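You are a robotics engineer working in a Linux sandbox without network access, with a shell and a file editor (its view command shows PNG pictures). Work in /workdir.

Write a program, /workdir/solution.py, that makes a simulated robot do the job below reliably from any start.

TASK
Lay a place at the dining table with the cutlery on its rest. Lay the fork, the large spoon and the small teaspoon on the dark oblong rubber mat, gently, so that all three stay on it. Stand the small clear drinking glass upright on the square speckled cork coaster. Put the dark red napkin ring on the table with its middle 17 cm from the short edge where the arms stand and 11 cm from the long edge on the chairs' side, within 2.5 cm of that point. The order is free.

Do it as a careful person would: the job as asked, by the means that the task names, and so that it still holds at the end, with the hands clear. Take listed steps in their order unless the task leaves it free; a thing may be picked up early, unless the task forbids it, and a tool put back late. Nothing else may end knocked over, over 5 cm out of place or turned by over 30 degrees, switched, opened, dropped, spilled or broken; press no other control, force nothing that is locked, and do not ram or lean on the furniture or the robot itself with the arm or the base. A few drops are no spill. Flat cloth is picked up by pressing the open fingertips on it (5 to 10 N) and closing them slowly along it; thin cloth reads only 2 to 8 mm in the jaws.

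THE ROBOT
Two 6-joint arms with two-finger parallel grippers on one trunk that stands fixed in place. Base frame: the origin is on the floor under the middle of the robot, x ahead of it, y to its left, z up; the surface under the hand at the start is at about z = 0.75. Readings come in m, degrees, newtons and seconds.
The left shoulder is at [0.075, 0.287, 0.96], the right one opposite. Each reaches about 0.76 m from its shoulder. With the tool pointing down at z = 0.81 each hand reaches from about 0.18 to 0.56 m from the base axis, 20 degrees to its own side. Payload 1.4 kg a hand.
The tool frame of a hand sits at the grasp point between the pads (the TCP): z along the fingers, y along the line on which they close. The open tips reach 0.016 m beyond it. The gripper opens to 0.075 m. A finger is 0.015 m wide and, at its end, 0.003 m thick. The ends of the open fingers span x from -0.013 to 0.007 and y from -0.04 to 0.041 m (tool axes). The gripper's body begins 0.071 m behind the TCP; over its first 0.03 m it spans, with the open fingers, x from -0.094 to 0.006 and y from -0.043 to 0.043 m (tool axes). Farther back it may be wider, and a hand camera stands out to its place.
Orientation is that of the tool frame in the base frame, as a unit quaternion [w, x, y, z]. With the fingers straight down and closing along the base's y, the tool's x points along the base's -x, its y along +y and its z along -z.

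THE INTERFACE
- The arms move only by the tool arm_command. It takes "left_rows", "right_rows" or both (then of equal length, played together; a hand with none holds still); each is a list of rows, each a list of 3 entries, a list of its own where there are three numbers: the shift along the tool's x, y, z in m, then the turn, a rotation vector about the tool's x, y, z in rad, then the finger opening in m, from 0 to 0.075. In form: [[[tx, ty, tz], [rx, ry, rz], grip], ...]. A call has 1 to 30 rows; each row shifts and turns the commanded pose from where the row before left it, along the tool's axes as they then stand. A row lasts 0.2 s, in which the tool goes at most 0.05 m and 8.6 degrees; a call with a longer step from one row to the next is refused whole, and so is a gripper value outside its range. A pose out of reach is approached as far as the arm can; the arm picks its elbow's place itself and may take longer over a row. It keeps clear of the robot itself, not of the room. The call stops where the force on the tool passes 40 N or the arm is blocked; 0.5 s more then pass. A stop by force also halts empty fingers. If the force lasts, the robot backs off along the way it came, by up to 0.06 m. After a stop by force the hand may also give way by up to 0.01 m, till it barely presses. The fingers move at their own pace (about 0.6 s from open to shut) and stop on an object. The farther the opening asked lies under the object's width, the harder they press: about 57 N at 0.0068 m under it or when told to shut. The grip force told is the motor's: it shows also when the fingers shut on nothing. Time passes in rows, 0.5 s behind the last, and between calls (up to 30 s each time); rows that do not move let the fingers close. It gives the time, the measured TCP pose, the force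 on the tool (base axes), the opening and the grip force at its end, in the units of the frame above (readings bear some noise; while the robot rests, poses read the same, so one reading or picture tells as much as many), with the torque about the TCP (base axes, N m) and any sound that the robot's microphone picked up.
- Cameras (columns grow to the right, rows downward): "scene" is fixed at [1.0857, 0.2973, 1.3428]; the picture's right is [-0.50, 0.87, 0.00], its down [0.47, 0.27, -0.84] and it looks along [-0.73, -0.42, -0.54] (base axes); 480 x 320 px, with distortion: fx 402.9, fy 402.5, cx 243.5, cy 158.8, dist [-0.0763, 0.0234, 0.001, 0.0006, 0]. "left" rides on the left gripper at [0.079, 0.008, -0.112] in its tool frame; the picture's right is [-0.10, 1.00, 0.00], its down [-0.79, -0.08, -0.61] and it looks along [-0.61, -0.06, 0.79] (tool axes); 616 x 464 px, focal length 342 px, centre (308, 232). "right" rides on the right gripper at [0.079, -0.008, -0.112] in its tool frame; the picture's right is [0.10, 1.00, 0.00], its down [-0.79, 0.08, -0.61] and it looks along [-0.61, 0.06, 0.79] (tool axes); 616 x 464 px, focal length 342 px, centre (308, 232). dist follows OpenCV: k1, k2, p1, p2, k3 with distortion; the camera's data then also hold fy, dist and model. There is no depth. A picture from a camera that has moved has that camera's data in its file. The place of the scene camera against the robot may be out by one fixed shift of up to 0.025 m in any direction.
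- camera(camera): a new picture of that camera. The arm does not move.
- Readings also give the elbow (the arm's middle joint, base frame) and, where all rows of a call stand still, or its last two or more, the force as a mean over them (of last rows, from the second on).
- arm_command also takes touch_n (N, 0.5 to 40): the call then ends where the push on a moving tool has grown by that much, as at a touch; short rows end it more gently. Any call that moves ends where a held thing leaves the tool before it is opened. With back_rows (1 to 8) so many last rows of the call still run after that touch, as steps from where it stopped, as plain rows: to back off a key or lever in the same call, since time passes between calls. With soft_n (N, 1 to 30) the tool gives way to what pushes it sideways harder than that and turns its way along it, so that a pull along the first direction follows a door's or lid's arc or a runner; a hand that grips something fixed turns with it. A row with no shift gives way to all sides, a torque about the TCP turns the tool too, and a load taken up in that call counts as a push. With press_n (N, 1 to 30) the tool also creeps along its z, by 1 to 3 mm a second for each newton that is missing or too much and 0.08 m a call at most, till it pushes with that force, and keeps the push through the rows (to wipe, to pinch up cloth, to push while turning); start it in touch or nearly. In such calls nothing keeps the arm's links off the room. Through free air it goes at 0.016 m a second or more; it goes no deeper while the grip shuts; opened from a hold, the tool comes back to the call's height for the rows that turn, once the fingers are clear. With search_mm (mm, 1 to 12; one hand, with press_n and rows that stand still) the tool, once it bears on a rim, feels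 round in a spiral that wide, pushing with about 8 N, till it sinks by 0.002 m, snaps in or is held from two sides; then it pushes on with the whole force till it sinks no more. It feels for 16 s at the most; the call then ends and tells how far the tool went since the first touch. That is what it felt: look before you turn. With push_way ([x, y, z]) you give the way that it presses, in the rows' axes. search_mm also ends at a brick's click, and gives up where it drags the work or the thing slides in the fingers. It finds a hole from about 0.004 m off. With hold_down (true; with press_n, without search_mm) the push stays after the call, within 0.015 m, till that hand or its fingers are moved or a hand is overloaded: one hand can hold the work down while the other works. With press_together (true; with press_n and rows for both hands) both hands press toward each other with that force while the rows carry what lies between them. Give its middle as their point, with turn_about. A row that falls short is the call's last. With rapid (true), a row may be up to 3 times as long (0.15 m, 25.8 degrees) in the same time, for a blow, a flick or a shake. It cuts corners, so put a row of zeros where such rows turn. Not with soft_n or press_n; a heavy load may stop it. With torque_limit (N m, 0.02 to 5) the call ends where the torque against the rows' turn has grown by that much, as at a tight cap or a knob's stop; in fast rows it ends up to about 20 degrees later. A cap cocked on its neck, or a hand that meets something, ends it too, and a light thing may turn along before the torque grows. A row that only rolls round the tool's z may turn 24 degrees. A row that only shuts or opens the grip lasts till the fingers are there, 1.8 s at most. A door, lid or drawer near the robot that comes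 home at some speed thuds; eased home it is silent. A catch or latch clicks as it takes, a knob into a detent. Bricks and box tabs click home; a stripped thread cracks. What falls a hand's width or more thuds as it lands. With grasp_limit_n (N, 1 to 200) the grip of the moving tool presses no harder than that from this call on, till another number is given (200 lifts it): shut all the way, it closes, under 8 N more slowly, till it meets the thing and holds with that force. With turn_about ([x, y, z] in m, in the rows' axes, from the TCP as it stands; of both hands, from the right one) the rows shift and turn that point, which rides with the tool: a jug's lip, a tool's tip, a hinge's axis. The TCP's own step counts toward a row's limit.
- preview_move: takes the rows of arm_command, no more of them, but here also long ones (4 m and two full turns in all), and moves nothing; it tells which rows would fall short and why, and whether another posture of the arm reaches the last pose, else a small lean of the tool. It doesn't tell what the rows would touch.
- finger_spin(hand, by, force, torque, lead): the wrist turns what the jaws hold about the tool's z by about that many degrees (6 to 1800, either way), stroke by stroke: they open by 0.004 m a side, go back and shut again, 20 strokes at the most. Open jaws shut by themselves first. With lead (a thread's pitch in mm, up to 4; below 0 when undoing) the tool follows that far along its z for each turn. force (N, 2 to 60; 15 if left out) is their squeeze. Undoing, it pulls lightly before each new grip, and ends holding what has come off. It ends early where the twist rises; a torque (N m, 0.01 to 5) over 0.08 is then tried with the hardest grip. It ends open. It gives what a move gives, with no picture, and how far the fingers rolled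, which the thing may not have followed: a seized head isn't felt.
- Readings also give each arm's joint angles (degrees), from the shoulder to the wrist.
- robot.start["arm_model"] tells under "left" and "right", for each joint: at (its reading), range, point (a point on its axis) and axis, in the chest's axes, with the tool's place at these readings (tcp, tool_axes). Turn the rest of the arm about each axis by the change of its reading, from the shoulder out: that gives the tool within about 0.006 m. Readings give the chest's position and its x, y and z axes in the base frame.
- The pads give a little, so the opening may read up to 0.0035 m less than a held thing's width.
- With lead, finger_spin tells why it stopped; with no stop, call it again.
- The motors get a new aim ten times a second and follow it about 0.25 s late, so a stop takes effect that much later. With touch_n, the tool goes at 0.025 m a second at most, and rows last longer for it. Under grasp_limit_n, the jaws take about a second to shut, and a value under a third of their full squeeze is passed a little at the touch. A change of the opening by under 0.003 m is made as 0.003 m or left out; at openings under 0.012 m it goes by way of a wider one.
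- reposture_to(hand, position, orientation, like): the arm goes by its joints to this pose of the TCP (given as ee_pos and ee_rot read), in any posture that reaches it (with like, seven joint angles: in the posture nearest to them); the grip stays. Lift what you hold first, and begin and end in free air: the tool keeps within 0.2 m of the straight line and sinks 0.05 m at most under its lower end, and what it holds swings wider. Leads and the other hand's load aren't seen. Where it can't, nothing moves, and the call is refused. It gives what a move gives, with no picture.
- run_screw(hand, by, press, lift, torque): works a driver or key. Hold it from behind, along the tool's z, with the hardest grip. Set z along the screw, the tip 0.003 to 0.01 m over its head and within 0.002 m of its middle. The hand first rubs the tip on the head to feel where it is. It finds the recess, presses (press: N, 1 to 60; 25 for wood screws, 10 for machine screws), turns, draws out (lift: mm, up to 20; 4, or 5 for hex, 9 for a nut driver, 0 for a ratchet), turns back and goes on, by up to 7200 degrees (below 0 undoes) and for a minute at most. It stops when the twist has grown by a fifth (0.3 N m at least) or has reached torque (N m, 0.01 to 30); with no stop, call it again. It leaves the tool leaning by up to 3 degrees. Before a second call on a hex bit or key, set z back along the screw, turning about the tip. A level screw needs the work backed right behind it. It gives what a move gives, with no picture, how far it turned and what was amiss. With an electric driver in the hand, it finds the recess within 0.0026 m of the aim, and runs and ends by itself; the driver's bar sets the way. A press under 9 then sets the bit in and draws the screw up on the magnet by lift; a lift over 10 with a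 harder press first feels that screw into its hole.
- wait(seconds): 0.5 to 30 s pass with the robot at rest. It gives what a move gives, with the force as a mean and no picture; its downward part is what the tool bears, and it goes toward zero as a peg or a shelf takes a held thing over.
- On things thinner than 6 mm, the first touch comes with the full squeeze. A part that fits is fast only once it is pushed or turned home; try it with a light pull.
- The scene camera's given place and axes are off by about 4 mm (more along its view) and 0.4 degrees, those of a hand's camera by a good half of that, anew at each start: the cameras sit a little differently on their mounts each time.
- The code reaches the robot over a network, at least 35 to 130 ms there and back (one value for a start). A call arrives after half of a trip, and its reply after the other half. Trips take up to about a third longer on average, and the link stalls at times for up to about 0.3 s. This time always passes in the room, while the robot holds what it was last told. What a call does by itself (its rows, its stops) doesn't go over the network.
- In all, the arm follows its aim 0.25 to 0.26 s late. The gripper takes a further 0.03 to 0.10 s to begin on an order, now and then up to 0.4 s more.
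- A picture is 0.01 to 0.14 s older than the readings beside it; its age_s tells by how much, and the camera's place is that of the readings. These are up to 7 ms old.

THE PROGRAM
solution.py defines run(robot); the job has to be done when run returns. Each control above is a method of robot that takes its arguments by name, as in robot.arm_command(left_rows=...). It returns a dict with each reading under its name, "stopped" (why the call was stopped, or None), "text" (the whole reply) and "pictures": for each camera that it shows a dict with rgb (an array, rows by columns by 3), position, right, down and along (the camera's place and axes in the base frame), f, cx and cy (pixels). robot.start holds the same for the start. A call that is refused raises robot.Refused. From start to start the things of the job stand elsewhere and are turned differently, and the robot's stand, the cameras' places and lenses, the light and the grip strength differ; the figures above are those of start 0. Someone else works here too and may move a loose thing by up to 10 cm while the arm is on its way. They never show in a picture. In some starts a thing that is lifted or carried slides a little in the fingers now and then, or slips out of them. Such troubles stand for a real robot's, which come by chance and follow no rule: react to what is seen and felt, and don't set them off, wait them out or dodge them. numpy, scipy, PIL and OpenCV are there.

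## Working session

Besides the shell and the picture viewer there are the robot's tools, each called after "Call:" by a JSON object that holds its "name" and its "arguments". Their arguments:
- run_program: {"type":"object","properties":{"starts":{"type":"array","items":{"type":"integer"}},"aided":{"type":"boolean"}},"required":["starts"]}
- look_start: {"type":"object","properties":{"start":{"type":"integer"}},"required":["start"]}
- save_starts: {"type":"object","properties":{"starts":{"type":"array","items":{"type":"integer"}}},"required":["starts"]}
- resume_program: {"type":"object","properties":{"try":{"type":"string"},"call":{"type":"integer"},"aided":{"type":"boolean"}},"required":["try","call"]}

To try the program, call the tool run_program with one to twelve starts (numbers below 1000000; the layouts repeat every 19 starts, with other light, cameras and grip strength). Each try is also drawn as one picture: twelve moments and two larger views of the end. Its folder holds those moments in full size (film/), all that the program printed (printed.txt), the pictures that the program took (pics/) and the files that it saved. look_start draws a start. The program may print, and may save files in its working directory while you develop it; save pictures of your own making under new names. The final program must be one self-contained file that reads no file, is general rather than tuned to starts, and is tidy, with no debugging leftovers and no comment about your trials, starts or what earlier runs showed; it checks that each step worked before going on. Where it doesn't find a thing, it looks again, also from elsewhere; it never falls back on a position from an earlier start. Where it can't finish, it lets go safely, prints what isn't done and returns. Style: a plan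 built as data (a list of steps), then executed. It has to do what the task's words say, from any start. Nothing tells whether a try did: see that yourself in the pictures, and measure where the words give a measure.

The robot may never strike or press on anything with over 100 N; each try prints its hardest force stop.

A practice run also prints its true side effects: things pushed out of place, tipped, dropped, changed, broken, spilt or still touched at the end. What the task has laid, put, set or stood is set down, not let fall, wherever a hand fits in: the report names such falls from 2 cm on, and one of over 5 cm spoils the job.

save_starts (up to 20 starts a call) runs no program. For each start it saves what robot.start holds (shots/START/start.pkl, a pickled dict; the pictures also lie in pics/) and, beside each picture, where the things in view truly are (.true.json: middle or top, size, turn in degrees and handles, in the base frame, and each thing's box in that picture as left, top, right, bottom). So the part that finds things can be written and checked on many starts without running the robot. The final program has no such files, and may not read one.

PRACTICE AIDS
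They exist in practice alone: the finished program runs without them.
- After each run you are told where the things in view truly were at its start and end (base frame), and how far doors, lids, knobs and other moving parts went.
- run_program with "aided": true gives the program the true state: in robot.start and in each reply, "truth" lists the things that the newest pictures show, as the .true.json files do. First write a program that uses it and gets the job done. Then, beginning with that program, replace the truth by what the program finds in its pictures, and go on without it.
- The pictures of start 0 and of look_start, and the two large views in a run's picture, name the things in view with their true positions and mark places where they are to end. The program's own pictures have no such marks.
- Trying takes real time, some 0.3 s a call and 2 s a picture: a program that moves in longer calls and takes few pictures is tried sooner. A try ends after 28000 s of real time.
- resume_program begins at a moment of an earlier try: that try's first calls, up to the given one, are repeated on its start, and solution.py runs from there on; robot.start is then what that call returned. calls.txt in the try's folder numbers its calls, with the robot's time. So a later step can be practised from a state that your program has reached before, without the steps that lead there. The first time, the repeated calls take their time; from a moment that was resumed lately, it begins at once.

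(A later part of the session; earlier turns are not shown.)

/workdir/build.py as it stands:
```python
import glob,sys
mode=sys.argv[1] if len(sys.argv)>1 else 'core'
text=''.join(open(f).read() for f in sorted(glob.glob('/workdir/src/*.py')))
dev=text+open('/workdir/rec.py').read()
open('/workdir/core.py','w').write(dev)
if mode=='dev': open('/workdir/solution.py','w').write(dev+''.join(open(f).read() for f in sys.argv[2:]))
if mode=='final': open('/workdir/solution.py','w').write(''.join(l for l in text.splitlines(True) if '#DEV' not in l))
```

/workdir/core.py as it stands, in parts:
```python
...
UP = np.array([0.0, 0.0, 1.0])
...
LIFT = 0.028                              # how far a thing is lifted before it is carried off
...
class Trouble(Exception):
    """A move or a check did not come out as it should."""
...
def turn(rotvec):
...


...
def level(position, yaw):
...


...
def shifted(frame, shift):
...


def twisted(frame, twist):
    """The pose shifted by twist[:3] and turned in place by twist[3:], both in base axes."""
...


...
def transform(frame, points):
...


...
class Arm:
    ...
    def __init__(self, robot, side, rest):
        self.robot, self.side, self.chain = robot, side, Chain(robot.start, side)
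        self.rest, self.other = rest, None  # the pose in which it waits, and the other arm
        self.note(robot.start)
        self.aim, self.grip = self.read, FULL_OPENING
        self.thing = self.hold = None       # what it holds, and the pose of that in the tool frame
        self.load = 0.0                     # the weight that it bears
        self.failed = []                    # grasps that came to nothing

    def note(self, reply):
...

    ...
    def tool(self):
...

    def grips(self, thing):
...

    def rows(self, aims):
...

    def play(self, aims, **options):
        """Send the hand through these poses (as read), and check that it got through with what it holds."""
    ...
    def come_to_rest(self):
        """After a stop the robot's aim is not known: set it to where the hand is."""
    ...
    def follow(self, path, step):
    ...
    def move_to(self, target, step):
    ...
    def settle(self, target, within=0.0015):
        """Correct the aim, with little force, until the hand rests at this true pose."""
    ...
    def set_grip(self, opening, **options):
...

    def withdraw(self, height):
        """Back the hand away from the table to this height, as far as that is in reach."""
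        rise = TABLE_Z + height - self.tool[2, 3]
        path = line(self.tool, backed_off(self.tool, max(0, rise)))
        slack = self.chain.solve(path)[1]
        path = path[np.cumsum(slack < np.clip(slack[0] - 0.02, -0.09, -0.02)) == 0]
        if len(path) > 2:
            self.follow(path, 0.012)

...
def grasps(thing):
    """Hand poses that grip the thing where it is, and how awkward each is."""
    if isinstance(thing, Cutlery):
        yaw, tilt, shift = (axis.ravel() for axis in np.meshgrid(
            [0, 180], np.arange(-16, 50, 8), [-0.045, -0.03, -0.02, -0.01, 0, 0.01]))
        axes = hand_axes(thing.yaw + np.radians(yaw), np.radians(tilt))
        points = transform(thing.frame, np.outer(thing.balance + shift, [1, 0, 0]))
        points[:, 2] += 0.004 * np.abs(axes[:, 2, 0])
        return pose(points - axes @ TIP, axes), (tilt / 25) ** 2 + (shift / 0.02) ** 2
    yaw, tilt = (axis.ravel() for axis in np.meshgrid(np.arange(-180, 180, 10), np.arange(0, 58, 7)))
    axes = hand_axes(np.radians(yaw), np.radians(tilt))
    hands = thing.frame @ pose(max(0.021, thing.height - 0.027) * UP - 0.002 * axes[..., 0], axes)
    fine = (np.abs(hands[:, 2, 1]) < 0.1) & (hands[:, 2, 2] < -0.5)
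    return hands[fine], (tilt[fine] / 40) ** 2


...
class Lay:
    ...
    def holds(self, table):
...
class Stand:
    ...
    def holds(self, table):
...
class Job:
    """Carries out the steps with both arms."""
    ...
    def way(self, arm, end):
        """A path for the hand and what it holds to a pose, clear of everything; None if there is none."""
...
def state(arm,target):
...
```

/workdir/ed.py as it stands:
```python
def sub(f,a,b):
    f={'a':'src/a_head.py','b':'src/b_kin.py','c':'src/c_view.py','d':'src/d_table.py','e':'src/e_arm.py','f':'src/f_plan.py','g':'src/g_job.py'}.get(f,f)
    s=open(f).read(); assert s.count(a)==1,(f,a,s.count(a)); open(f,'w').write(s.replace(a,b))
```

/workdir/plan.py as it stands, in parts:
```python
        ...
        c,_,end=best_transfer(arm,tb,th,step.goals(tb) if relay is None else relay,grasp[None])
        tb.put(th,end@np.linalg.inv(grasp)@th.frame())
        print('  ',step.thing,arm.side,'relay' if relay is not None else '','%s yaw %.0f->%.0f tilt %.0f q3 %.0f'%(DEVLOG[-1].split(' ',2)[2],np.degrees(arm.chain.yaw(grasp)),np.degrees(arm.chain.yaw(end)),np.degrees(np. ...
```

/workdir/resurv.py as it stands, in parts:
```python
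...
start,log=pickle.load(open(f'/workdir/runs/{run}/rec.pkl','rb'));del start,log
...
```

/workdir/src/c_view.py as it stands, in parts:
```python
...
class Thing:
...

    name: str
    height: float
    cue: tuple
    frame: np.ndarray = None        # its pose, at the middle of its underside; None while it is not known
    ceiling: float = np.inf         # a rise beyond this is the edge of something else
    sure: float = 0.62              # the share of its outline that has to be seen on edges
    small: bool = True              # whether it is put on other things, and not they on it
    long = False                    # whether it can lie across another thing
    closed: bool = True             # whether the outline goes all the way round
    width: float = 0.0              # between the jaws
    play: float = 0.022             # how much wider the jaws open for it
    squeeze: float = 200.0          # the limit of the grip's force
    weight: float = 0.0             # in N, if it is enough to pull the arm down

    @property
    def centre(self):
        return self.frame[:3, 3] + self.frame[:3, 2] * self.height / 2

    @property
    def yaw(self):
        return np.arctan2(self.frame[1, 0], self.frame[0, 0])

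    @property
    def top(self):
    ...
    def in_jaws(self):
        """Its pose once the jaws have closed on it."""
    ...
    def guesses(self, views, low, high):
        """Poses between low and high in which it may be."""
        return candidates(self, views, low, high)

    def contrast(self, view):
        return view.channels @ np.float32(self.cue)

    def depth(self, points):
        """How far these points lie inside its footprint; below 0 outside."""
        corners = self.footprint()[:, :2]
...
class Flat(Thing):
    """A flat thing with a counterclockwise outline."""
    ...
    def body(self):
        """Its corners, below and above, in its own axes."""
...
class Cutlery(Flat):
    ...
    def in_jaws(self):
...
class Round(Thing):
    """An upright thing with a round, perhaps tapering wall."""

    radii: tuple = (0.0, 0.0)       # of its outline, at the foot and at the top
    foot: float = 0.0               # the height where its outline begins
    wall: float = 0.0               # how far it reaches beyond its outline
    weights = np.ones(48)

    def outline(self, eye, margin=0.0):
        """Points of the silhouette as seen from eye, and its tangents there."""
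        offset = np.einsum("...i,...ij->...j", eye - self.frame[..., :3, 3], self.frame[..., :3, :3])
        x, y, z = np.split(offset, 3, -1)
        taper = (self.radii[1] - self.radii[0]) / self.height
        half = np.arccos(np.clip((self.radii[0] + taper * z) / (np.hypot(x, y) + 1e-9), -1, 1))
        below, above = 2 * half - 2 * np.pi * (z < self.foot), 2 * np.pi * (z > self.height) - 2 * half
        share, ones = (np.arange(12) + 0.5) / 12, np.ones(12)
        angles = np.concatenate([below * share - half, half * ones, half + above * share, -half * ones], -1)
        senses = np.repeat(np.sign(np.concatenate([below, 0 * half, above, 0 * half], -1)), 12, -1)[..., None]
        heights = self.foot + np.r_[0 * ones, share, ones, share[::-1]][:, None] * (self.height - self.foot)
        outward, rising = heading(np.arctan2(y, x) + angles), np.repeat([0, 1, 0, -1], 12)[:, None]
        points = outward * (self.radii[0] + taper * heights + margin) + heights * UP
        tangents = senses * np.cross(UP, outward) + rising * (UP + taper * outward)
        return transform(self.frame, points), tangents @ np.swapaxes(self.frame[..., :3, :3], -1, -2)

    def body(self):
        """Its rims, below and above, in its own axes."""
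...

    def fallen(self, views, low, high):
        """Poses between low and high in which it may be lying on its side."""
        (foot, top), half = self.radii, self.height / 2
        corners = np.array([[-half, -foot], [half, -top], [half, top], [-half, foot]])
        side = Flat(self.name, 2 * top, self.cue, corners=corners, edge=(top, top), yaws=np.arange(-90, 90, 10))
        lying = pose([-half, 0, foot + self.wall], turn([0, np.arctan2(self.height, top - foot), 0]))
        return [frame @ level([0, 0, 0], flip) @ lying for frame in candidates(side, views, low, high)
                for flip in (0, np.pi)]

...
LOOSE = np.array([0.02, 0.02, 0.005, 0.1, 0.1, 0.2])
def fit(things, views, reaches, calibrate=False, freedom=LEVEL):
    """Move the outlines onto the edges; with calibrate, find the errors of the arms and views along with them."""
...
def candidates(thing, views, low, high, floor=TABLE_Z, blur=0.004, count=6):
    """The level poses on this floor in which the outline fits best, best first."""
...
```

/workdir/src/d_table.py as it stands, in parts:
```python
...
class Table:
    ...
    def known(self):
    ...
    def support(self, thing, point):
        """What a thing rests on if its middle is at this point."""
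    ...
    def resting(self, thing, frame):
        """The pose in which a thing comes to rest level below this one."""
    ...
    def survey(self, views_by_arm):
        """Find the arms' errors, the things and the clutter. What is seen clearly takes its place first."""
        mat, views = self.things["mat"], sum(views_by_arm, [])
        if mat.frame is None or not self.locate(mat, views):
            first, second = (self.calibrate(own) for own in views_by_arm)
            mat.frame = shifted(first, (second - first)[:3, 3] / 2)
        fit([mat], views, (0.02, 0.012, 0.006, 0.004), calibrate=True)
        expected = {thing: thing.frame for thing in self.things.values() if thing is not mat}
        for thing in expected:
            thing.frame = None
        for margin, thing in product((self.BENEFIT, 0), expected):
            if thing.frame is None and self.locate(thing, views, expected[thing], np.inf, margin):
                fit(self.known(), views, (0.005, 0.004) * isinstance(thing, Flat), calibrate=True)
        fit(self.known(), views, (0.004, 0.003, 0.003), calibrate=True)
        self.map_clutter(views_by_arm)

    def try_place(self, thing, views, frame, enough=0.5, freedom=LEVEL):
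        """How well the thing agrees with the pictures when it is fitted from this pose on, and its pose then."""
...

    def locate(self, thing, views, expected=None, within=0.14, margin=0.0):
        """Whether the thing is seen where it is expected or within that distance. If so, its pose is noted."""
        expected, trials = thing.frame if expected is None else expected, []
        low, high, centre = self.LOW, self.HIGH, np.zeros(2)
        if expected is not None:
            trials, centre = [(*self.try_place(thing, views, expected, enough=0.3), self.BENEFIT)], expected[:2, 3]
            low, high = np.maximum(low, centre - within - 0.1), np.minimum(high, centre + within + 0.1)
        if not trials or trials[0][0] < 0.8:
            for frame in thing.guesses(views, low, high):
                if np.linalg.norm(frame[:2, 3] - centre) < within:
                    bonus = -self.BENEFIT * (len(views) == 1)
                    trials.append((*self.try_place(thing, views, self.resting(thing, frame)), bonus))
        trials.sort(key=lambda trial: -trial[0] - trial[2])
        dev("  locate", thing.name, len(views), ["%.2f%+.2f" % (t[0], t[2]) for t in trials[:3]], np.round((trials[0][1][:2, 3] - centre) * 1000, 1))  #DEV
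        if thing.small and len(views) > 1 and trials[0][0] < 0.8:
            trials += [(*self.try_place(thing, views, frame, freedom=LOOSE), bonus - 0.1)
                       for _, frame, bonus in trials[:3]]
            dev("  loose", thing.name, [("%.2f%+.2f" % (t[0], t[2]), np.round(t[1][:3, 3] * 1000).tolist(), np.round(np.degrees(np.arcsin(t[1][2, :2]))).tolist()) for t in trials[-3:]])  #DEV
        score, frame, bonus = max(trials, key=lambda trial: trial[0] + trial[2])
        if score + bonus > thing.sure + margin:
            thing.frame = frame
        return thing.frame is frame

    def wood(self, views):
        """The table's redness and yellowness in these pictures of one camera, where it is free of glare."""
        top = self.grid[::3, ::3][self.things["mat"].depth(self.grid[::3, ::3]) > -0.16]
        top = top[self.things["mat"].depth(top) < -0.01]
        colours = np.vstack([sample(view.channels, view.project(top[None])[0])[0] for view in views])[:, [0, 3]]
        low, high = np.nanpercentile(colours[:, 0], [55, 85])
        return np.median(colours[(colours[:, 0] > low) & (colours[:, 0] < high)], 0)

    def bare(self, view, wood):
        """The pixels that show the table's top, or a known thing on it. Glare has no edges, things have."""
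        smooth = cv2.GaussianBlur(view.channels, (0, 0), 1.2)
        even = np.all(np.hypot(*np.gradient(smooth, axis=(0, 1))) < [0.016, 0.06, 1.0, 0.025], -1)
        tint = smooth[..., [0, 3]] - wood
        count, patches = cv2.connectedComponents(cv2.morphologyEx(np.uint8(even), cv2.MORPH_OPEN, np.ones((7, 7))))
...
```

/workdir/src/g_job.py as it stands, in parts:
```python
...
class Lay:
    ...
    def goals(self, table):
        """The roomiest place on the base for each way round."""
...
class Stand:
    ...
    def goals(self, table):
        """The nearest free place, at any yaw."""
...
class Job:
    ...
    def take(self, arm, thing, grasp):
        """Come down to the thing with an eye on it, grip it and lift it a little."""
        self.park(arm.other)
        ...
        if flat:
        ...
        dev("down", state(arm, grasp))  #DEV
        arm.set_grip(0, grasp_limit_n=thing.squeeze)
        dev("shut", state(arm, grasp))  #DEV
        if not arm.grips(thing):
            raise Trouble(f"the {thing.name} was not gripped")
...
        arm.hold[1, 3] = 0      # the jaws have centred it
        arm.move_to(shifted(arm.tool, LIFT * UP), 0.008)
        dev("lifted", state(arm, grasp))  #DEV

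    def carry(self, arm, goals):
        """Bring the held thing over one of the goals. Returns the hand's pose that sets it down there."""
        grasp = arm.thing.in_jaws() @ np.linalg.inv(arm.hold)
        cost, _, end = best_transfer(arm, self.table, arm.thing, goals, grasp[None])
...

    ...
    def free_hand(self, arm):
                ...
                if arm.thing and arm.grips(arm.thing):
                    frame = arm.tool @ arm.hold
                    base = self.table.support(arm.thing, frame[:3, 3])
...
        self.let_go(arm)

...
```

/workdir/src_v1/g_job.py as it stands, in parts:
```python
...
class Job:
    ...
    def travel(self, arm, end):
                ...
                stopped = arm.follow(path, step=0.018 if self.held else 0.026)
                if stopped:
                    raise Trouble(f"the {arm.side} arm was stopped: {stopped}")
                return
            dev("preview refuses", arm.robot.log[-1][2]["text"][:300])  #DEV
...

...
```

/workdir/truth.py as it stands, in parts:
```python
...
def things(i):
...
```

View /workdir/v/a.png

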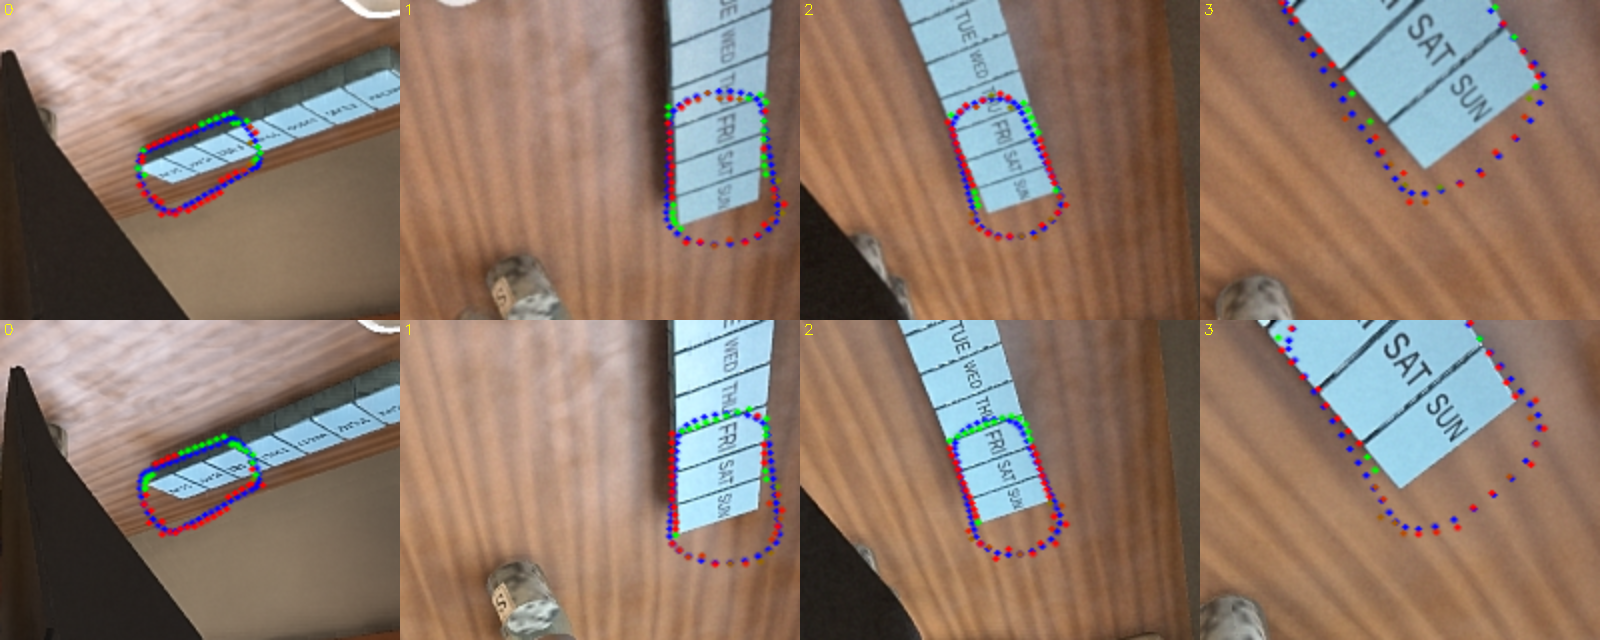

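```bash
cd /workdir && python3 - <<'E'
from ed import sub
sub('c','''            slope = np.nan_to_num(slope / np.sqrt(0.25 + np.sum(slope ** 2, -1, keepdims=True)))
''','''            slope = np.nan_to_num(slope)
            rise = np.linalg.norm(slope, axis=-1, keepdims=True)
            slope *= (ndimage.maximum_filter(rise, 5) < self.ceiling) / np.sqrt(0.25 + rise ** 2)
''')
sub('c','''        side = Flat(self.name, 2 * top, self.cue, corners=corners, edge=(top, top), yaws=np.arange(-90, 90, 10))
''','''        side = Flat(self.name, 2 * top, self.cue, ceiling=self.ceiling, corners=corners, edge=(top, top),
                    yaws=np.arange(-90, 90, 10))
''')
E
python3 build.py; (python3 t40.py 020_start49 494 548 > v/o49.txt 2>&1 &  python3 t40.py 020_start56 502 556 > v/o56.txt 2>&1; wait); cat v/o49.txt v/o56.txt;python3 -c "
import cv2,numpy as np
cv2.imwrite('v/a.png',np.vstack([cv2.imread('v/r49.png'),cv2.imread('v/r56.png')]))"
```

```text
0.3081204891204834
0.33 [311. 272. 776.] [100.   4.   9.]
0.32 [320. 272. 776.] [-98.  18.   9.]
0.26 [311. 252. 776.] [99.  5.  9.]
0.24 [312. 249. 776.] [-94. -34.   9.]
0.28 [325. 291. 776.] [ -9. -99.   9.]
0.29 [325. 283. 776.] [-20.  98.   9.]
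0.20 [370. 195. 776.] [22. 97.  9.]
0.27 [371. 186. 776.] [-31. -95.   9.]
0.17 [327. 272. 776.] [  -3. -100.    9.]
0.26 [326. 271. 776.] [-15.  98.   9.]
0.18 [ 727. -294.  776.] [ 95. -29.   9.]
0.24 [ 737. -302.  776.] [-96.  27.   9.]
0.3003263473510742
0.74 [586.  97. 776.] [ 99. -13.   9.]
0.50 [594.  97. 776.] [-98.  16.   9.]
0.32 [314. 274. 776.] [100.   3.   9.]
0.22 [309. 269. 776.] [-99.   9.   9.]
0.29 [314. 292. 776.] [99. -7.  9.]
0.22 [308. 296. 776.] [-99.   9.   9.]
0.23 [327. 292. 776.] [-14. -99.   9.]
0.27 [328. 284. 776.] [-18.  98.   9.]
0.26 [302. 165. 776.] [92. 38.  9.]
0.20 [305. 164. 776.] [-88. -46.   9.]
0.25 [298. 294. 776.] [  6. -99.   9.]
0.27 [298. 291. 776.] [ 9. 99.  9.]
```

View /workdir/v/a.png

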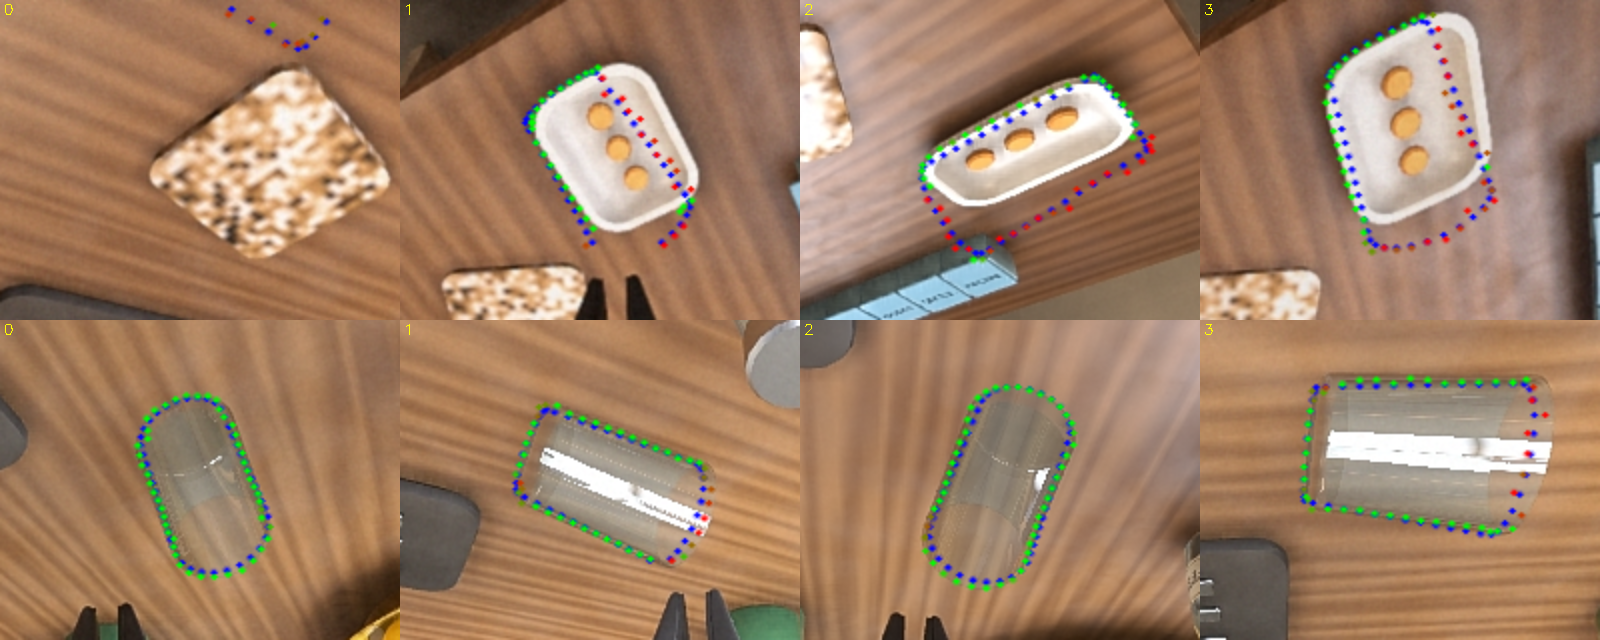

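```bash
cd /workdir && python3 - <<'E'
from ed import sub
s=open('src/d_table.py').read()
a=s.index('    def locate(self');b=s.index('    def wood(self')
s=s[:a]+'''    def locate(self, thing, views, expected=None, within=0.14, margin=0.0):
        """Whether the thing is seen where it is expected or within that distance. If so, its pose is noted.

        It is first sought at rest. Several views can also show it leaning on something or lying on its side.
        """
        expected, trials = thing.frame if expected is None else expected, []
        low, high, centre = self.LOW, self.HIGH, np.zeros(2)

        def attempt(frames, bonus, **options):
            for frame in frames:
                if np.linalg.norm(frame[:2, 3] - centre) < within:
                    trials.append((*self.try_place(thing, views, frame, **options), bonus))
            trials.sort(key=lambda trial: -trial[0] - trial[2])

        def doubtful():
            return not trials or trials[0][0] < thing.sure + self.BENEFIT

        if expected is not None:
            centre = expected[:2, 3]
            low, high = np.maximum(low, centre - within - 0.1), np.minimum(high, centre + within + 0.1)
            attempt([expected], self.BENEFIT, enough=0.3)
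        if doubtful():
            guesses = [self.resting(thing, frame) for frame in thing.guesses(views, low, high)]
            attempt(guesses, 0 if len(views) > 1 else -self.BENEFIT)
        dev("  locate", thing.name, len(views), ["%.2f%+.2f" % (t[0], t[2]) for t in trials[:3]], np.round((trials[0][1][:2, 3] - centre) * 1000, 1))  #DEV
        if doubtful() and thing.small and len(views) > 1:
            for _, frame, bonus in trials[:3]:
                attempt([frame], bonus - 0.1, freedom=LOOSE)
            attempt(thing.fallen(views, low, high), 0)
            dev("  loose", thing.name, [("%.2f%+.2f" % (t[0], t[2]), np.round(t[1][:3, 3] * 1000).tolist(), np.round(np.degrees(np.arcsin(t[1][2, :2]))).tolist()) for t in trials[:2]])  #DEV
        score, frame, bonus = trials[0]
        if score + bonus > thing.sure + margin:
            thing.frame = frame
        return thing.frame is frame

'''+s[b:]
s=s.replace('''            if thing.frame is None and self.locate(thing, views, expected[thing], np.inf, margin):
                fit(self.known(), views, (0.005, 0.004) * isinstance(thing, Flat), calibrate=True)
''','''            found = thing.frame is None and self.locate(thing, views, expected[thing], np.inf, margin)
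            if found and isinstance(thing, Flat):
                fit(self.known(), views, (0.005, 0.004), calibrate=True)
''')
open('src/d_table.py','w').write(s)
sub('c','''        return candidates(self, views, low, high)

''','''        return candidates(self, views, low, high)

    def fallen(self, views, low, high):
        """Poses between low and high in which it may be lying on its side."""
        return []

''')
sub('c','''    def fallen(self, views, low, high):
        """Poses between low and high in which it may be lying on its side."""
        (foot''','''    def fallen(self, views, low, high):
        (foot''')
sub('c','''    long = False                    # whether it can lie across another thing
''','')
sub('c','''    weight: float = 0.0             # in N, if it is enough to pull the arm down
''','''    weight: float = 0.0             # in N, if it is enough to pull the arm down
    long = False                    # whether it can lie across another thing
    taper = 0.0                     # how far its sides lean outward, per height
''')
sub('c','''    weights = np.ones(48)

''','''    weights = np.ones(48)

    @property
    def taper(self):
        return (self.radii[1] - self.radii[0]) / self.height

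''')
sub('c','''        x, y, z = np.split(offset, 3, -1)
        taper = (self.radii[1] - self.radii[0]) / self.height
''','''        (x, y, z), taper = np.split(offset, 3, -1), self.taper
''')
sub('c','''turn([0, np.arctan2(self.height, top - foot), 0])''','''turn([0, np.pi / 2 - self.taper, 0])''')
sub('f','''np.meshgrid(np.arange(-180, 180, 10), np.arange(0, 58, 7)))''','''np.meshgrid(np.arange(-180, 180, 10), np.arange(least, 58, 7)))''')
sub('f','''    yaw, tilt = (axis.ravel() for axis in np.meshgrid(np.arange(-180''','''    least = 0 if thing.frame[2, 2] > 0.5 else -56
    yaw, tilt = (axis.ravel() for axis in np.meshgrid(np.arange(-180''')
sub('e','''        self.load = 0.0                     # the weight that it bears
''','''        self.load = 0.0                     # the weight that it bears
        self.span = 0.0                     # the opening to which self.hold belongs
''')
sub('e','''            if stopped:
                raise Trouble(f"the {self.side} arm was stopped: {stopped}")
''','''            if self.thing and self.thing.taper and self.opening > self.span + 0.001:
                sunk, self.span = (self.opening - self.span) / (2 * self.thing.taper), self.opening
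                self.hold = self.hold @ level(-sunk * UP, 0.0)
            if stopped:
                raise Trouble(f"the {self.side} arm was stopped: {stopped}")
''')
sub('e','''    def withdraw(self, height):''','''    def close_on(self, thing):
        """Grip a thing that lies between the jaws."""
        self.set_grip(0, grasp_limit_n=thing.squeeze)
        if not self.grips(thing):
            raise Trouble(f"the {thing.name} was not gripped")
        self.thing, self.span, self.load = thing, self.opening, thing.weight
        self.hold = np.linalg.inv(self.tool) @ thing.in_jaws()
        self.hold[1, 3] = 0     # the jaws have centred it

    def withdraw(self, height):''')
sub('g','''        arm.set_grip(0, grasp_limit_n=thing.squeeze)
        dev("shut", state(arm, grasp))  #DEV
        if not arm.grips(thing):
            raise Trouble(f"the {thing.name} was not gripped")
        arm.thing, arm.hold, arm.load = thing, np.linalg.inv(arm.tool) @ thing.in_jaws(), thing.weight
        arm.hold[1, 3] = 0      # the jaws have centred it
        arm.move_to(shifted(arm.tool, LIFT * UP), 0.008)
        dev("lifted", state(arm, grasp))  #DEV
''','''        arm.close_on(thing)
        dev("shut", state(arm, grasp))  #DEV

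    def headroom(self, arm):
        """How high the held thing hangs over the table, the mat or the coaster."""
        held = replace(arm.thing, frame=arm.tool @ arm.hold)
        return transform(held.frame, held.body())[:, 2].min() - self.table.support(held, held.centre).top
''')
sub('g','''eye on it, grip it and lift it a little."""''','''eye on it, and grip it."""''')
sub('g','''        """Bring the held thing over one of the goals. Returns the hand's pose that sets it down there."""
''','''        """Lift the held thing and bring it over one of the goals. Returns the hand's pose that sets it down there."""
        if self.headroom(arm) < LIFT / 2:
            arm.move_to(shifted(arm.tool, (LIFT - max(0, self.headroom(arm))) * UP), 0.008)
''')
sub('g','''                    frame = arm.tool @ arm.hold
                    base = self.table.support(arm.thing, frame[:3, 3])
                    arm.move_to(shifted(arm.tool, (base.top - frame[2, 3]) * UP), 0.004)
''','''                    arm.move_to(shifted(arm.tool, -self.headroom(arm) * UP), 0.004)
''')
E
python3 build.py; sed -i 's/th.frame()/th.in_jaws()/; s/th.place\[:2\]-tb.things\[.mat.\].place\[:2\]/th.centre[:2]-tb.things["mat"].centre[:2]/' plan.py; (python3 plan.py 018_start38 019_start48 > v/o1.txt 2>&1 & python3 plan.py 018_start41 019_start49 > v/o2.txt 2>&1; wait); cat v/o1.txt v/o2.txt; grep -n "let_go" -A10 src/g_job.py | sed -n '1,30p'
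```

```text
018_start38 tab(-8 7 -1)0.86 mat(-2 -3 -1)1.00 coa(4 3 -0)0.93 for(-2 1 -1)0.98 spo(-3 1 -1)0.98 tea(3 -0 -1)0.94 rin(4 0 -0)0.79 gla(2 -6 0)0.89
   fork right  ['1.6', '0.1'] yaw -1->-1 tilt 8 q3 100 [-1. 32.] 0.5s
   spoon right  ['12.8', '0.0'] yaw -1->-1 tilt 0 q3 102 [-10. -26.] 0.7s
   teaspoon left  ['0.5', '1.0'] yaw -1->-1 tilt 16 q3 90 [26.  4.] 1.1s
   ring right  ['inf', '1.1'] yaw 90->80 tilt 35 q3 55 [  -6. -176.] 1.2s
   glass left  ['2.9', 'inf'] yaw -20->-70 tilt 49 q3 48 [-111.  167.] 0.4s
   end []
019_start48 tab(-0 1 1)0.87 mat(-17 -0 1)1.00 coa(-1 -1 1)0.94 for(1 1 1)0.98 spo(2 1 1)0.97 tea(-1 0 0)0.96 rin(-1 -1 -0)0.85 gla(-0 2 0)0.96
   fork left  ['0.4', '0.4'] yaw 1->1 tilt 16 q3 65 [-2. 32.] 0.5s
   spoon right  ['2.9', '0.0'] yaw 1->1 tilt 0 q3 97 [-10. -26.] 0.6s
   teaspoon left  ['0.6', 'inf'] yaw 5->1 tilt 16 q3 87 [26.  4.] 0.8s
   ring left  ['0.6', '3.9'] yaw -80->-80 tilt 28 q3 121 [  -1. -177.] 1.1s
   glass left  ['0.8', '6.3'] yaw -30->-70 tilt 28 q3 55 [-128.  160.] 0.6s
   end []
018_start41 tab(-8 7 -1)0.84 mat(10 -10 -1)1.00 coa(4 2 -0)0.90 for(-2 1 -1)0.97 spo(-2 1 -0)0.96 tea(3 -0 -1)0.79 rin(4 -3 -0)0.78 gla(2 -3 0)0.94
   fork right  ['2.3', '0.3'] yaw -1->-1 tilt 8 q3 96 [-2. 32.] 0.5s
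   spoon right  ['inf', '0.0'] yaw -0->-1 tilt 0 q3 98 [-10. -26.] 0.7s
   teaspoon left  ['0.5', '1.2'] yaw -1->-1 tilt 16 q3 85 [26.  4.] 1.0s
   glass left  ['1.2', '2.0'] yaw -40->-60 tilt 42 q3 59 [-108.  161.] 1.8s
   ring left  ['6.1', 'inf', '6.1', 'inf'] yaw 30->-50 tilt 42 q3 76 [  -6. -176.] 1.1s
   end []
019_start49 tab(-7 6 -1)0.85 mat(-7 -5 -1)1.00 coa(4 0 -1)0.84 for(-1 1 -1)0.98 spo(-2 1 -0)0.98 tea(2 1 -1)0.91 rin(3 -2 0)0.78 gla(1 -3 0)0.92
   fork right  ['2.0', '0.1'] yaw -1->-1 tilt 8 q3 101 [-2. 32.] 0.5s
   spoon right  ['15.2', '0.0'] yaw -0->-1 tilt 0 q3 103 [-10. -26.] 0.6s
   teaspoon right  ['0.5', '0.4'] yaw 3->-1 tilt 8 q3 58 [2. 4.] 0.9s
   glass right  ['1.5', '1.3'] yaw 40->90 tilt 42 q3 60 [ -5. 187.] 1.5s
   ring left  ['4.7', 'inf'] yaw -90->-60 tilt 35 q3 75 [  -5. -176.] 0.9s
   end []
246:        self.let_go(arm)
247-
248:    def let_go(self, arm):
249-        """Open the hand, note where its thing is left, and back away."""
250-        thing, arm.thing, arm.load = arm.thing, None, 0.0
251-        if thing:
252-            self.table.put(thing, arm.tool @ arm.hold)
253-        if not arm.grip:
254-            arm.set_grip(max(arm.opening, thing.width if thing else 0) + 0.012)
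255-        arm.withdraw(0.1 + (thing.height / 2 if thing else 0))
256-
257-    def transfer(self, step, grasp, arm, relay):
258-        """Take the step's thing to its place or to a relay place, and see where it has come to lie."""
--
285:        self.let_go(arm)
286-
287-    # -- the whole job
288-
289-    def pending(self):
290-        return [step for step in PLAN if not step.holds(self.table)]
291-
292-    def work(self):
293-        """Survey the table and go through the plan, again and again, until a survey shows that all of it holds."""
294-        for _ in range(MOST_SURVEYS):
295-            try:
```

```bash
cd /workdir
cat > x_drop.py <<'E'


# test build: lets each thing drop once on its way (cutlery near the mat's edge), to exercise the recovery
_travel = Job.travel
DROPS = {'fork': 1, 'spoon': 1, 'teaspoon': 1, 'ring': 1, 'glass': 1}
RNG = []
def travel(self, arm, end):
    if not RNG: RNG.append(np.random.default_rng(int(abs(sum(arm.robot.start['left_ee_pos']) + sum(arm.robot.start['right_joint angles'])) * 1e4)))
    path = self.way(arm, end) if arm.thing and DROPS[arm.thing.name] else None
    if path is None: return _travel(self, arm, end)
    DROPS[arm.thing.name] -= 1
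    if arm.thing.long:
        depth = self.table.things['mat'].depth((path @ arm.hold)[:, :3, 3])
        k = max(2, int(np.argmin(np.abs(depth - RNG[0].uniform(-0.012, 0.008)))))
        arm.follow(path[:k + 1], 0.018)
        arm.settle(twisted(path[k], np.r_[0, 0, 0, 0, 0, RNG[0].uniform(-0.12, 0.12)]))
        reply = arm.robot.arm_command(**{arm.side + '_rows': [[[0, 0, 0], [0, 0, 0], 0.03]] * 2}); arm.note(reply)
    else:
        aims = arm.aims(path, 0.018)
        k = int(RNG[0].integers(0, max(1, len(aims) - 2)))
        if k > 20: arm.play(aims[:k - 10]); aims, k = aims[k - 10:], 10
        aims = aims[:k + 3]; rows = arm.rows(aims)
        for row in rows[arm.side + '_rows'][k:]: row[2] = min(0.075, arm.thing.width + 0.008)
        reply = arm.robot.arm_command(**rows); arm.note(reply); arm.aim = aims[-1]
    if reply['stopped']: arm.come_to_rest()
    dev('DROPPED', arm.thing.name, k, np.round(arm.tool[:3, 3] * 1000), reply['stopped'])
    arm.set_grip(0)
    raise Trouble('dropped but still between the fingers')
Job.travel = travel
MOST_SURVEYS = 14
E
python3 build.py dev x_drop.py; head -30 x_sync.py
```

```text
def run(robot):
    robot = Recorder(robot)
    st = pickle.loads(START)
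    arm = Arm.__new__(Arm); arm.robot, arm.side, arm.chain = robot, 'left', Chain(st, 'left')
    arm.thing = None; arm.load = 0.0; arm.grip = 0.004
    arm.note(robot.wait(seconds=0.5)); arm.aim = np.array(AIM)
    home = pose([0.45, 0.2, 0.86], hand_axes(np.radians(-10), np.radians(10)))
    def res(p): t = twist_between(p, arm.tool); return np.round(np.r_[t[:3] * 1000, np.degrees(t[3:])], 1).tolist()
    arm.move_to(home, 0.026); print('home', res(home))
    for sync in (False, True, True):
        try:
            arm.play(shifted(home, -0.16 * UP)[None], touch_n=12)
        except Trouble as e: print(e, res(home))
        if sync:
            last = robot.log[-1][2]; t0 = last['t']
            try:
                r = robot.reposture_to(hand='left', position=last['left_ee_pos'], orientation=last['left_ee_rot'], like=last['left_joint angles'])
                arm.note(r); print('synced', r['t'] - t0, r['stopped'], res(home), r['text'][-200:].replace('\n', '|'))
            except robot.Refused as e: print('refused', e)
        arm.move_to(home, 0.026); print('home', res(home))
    robot.save()
```

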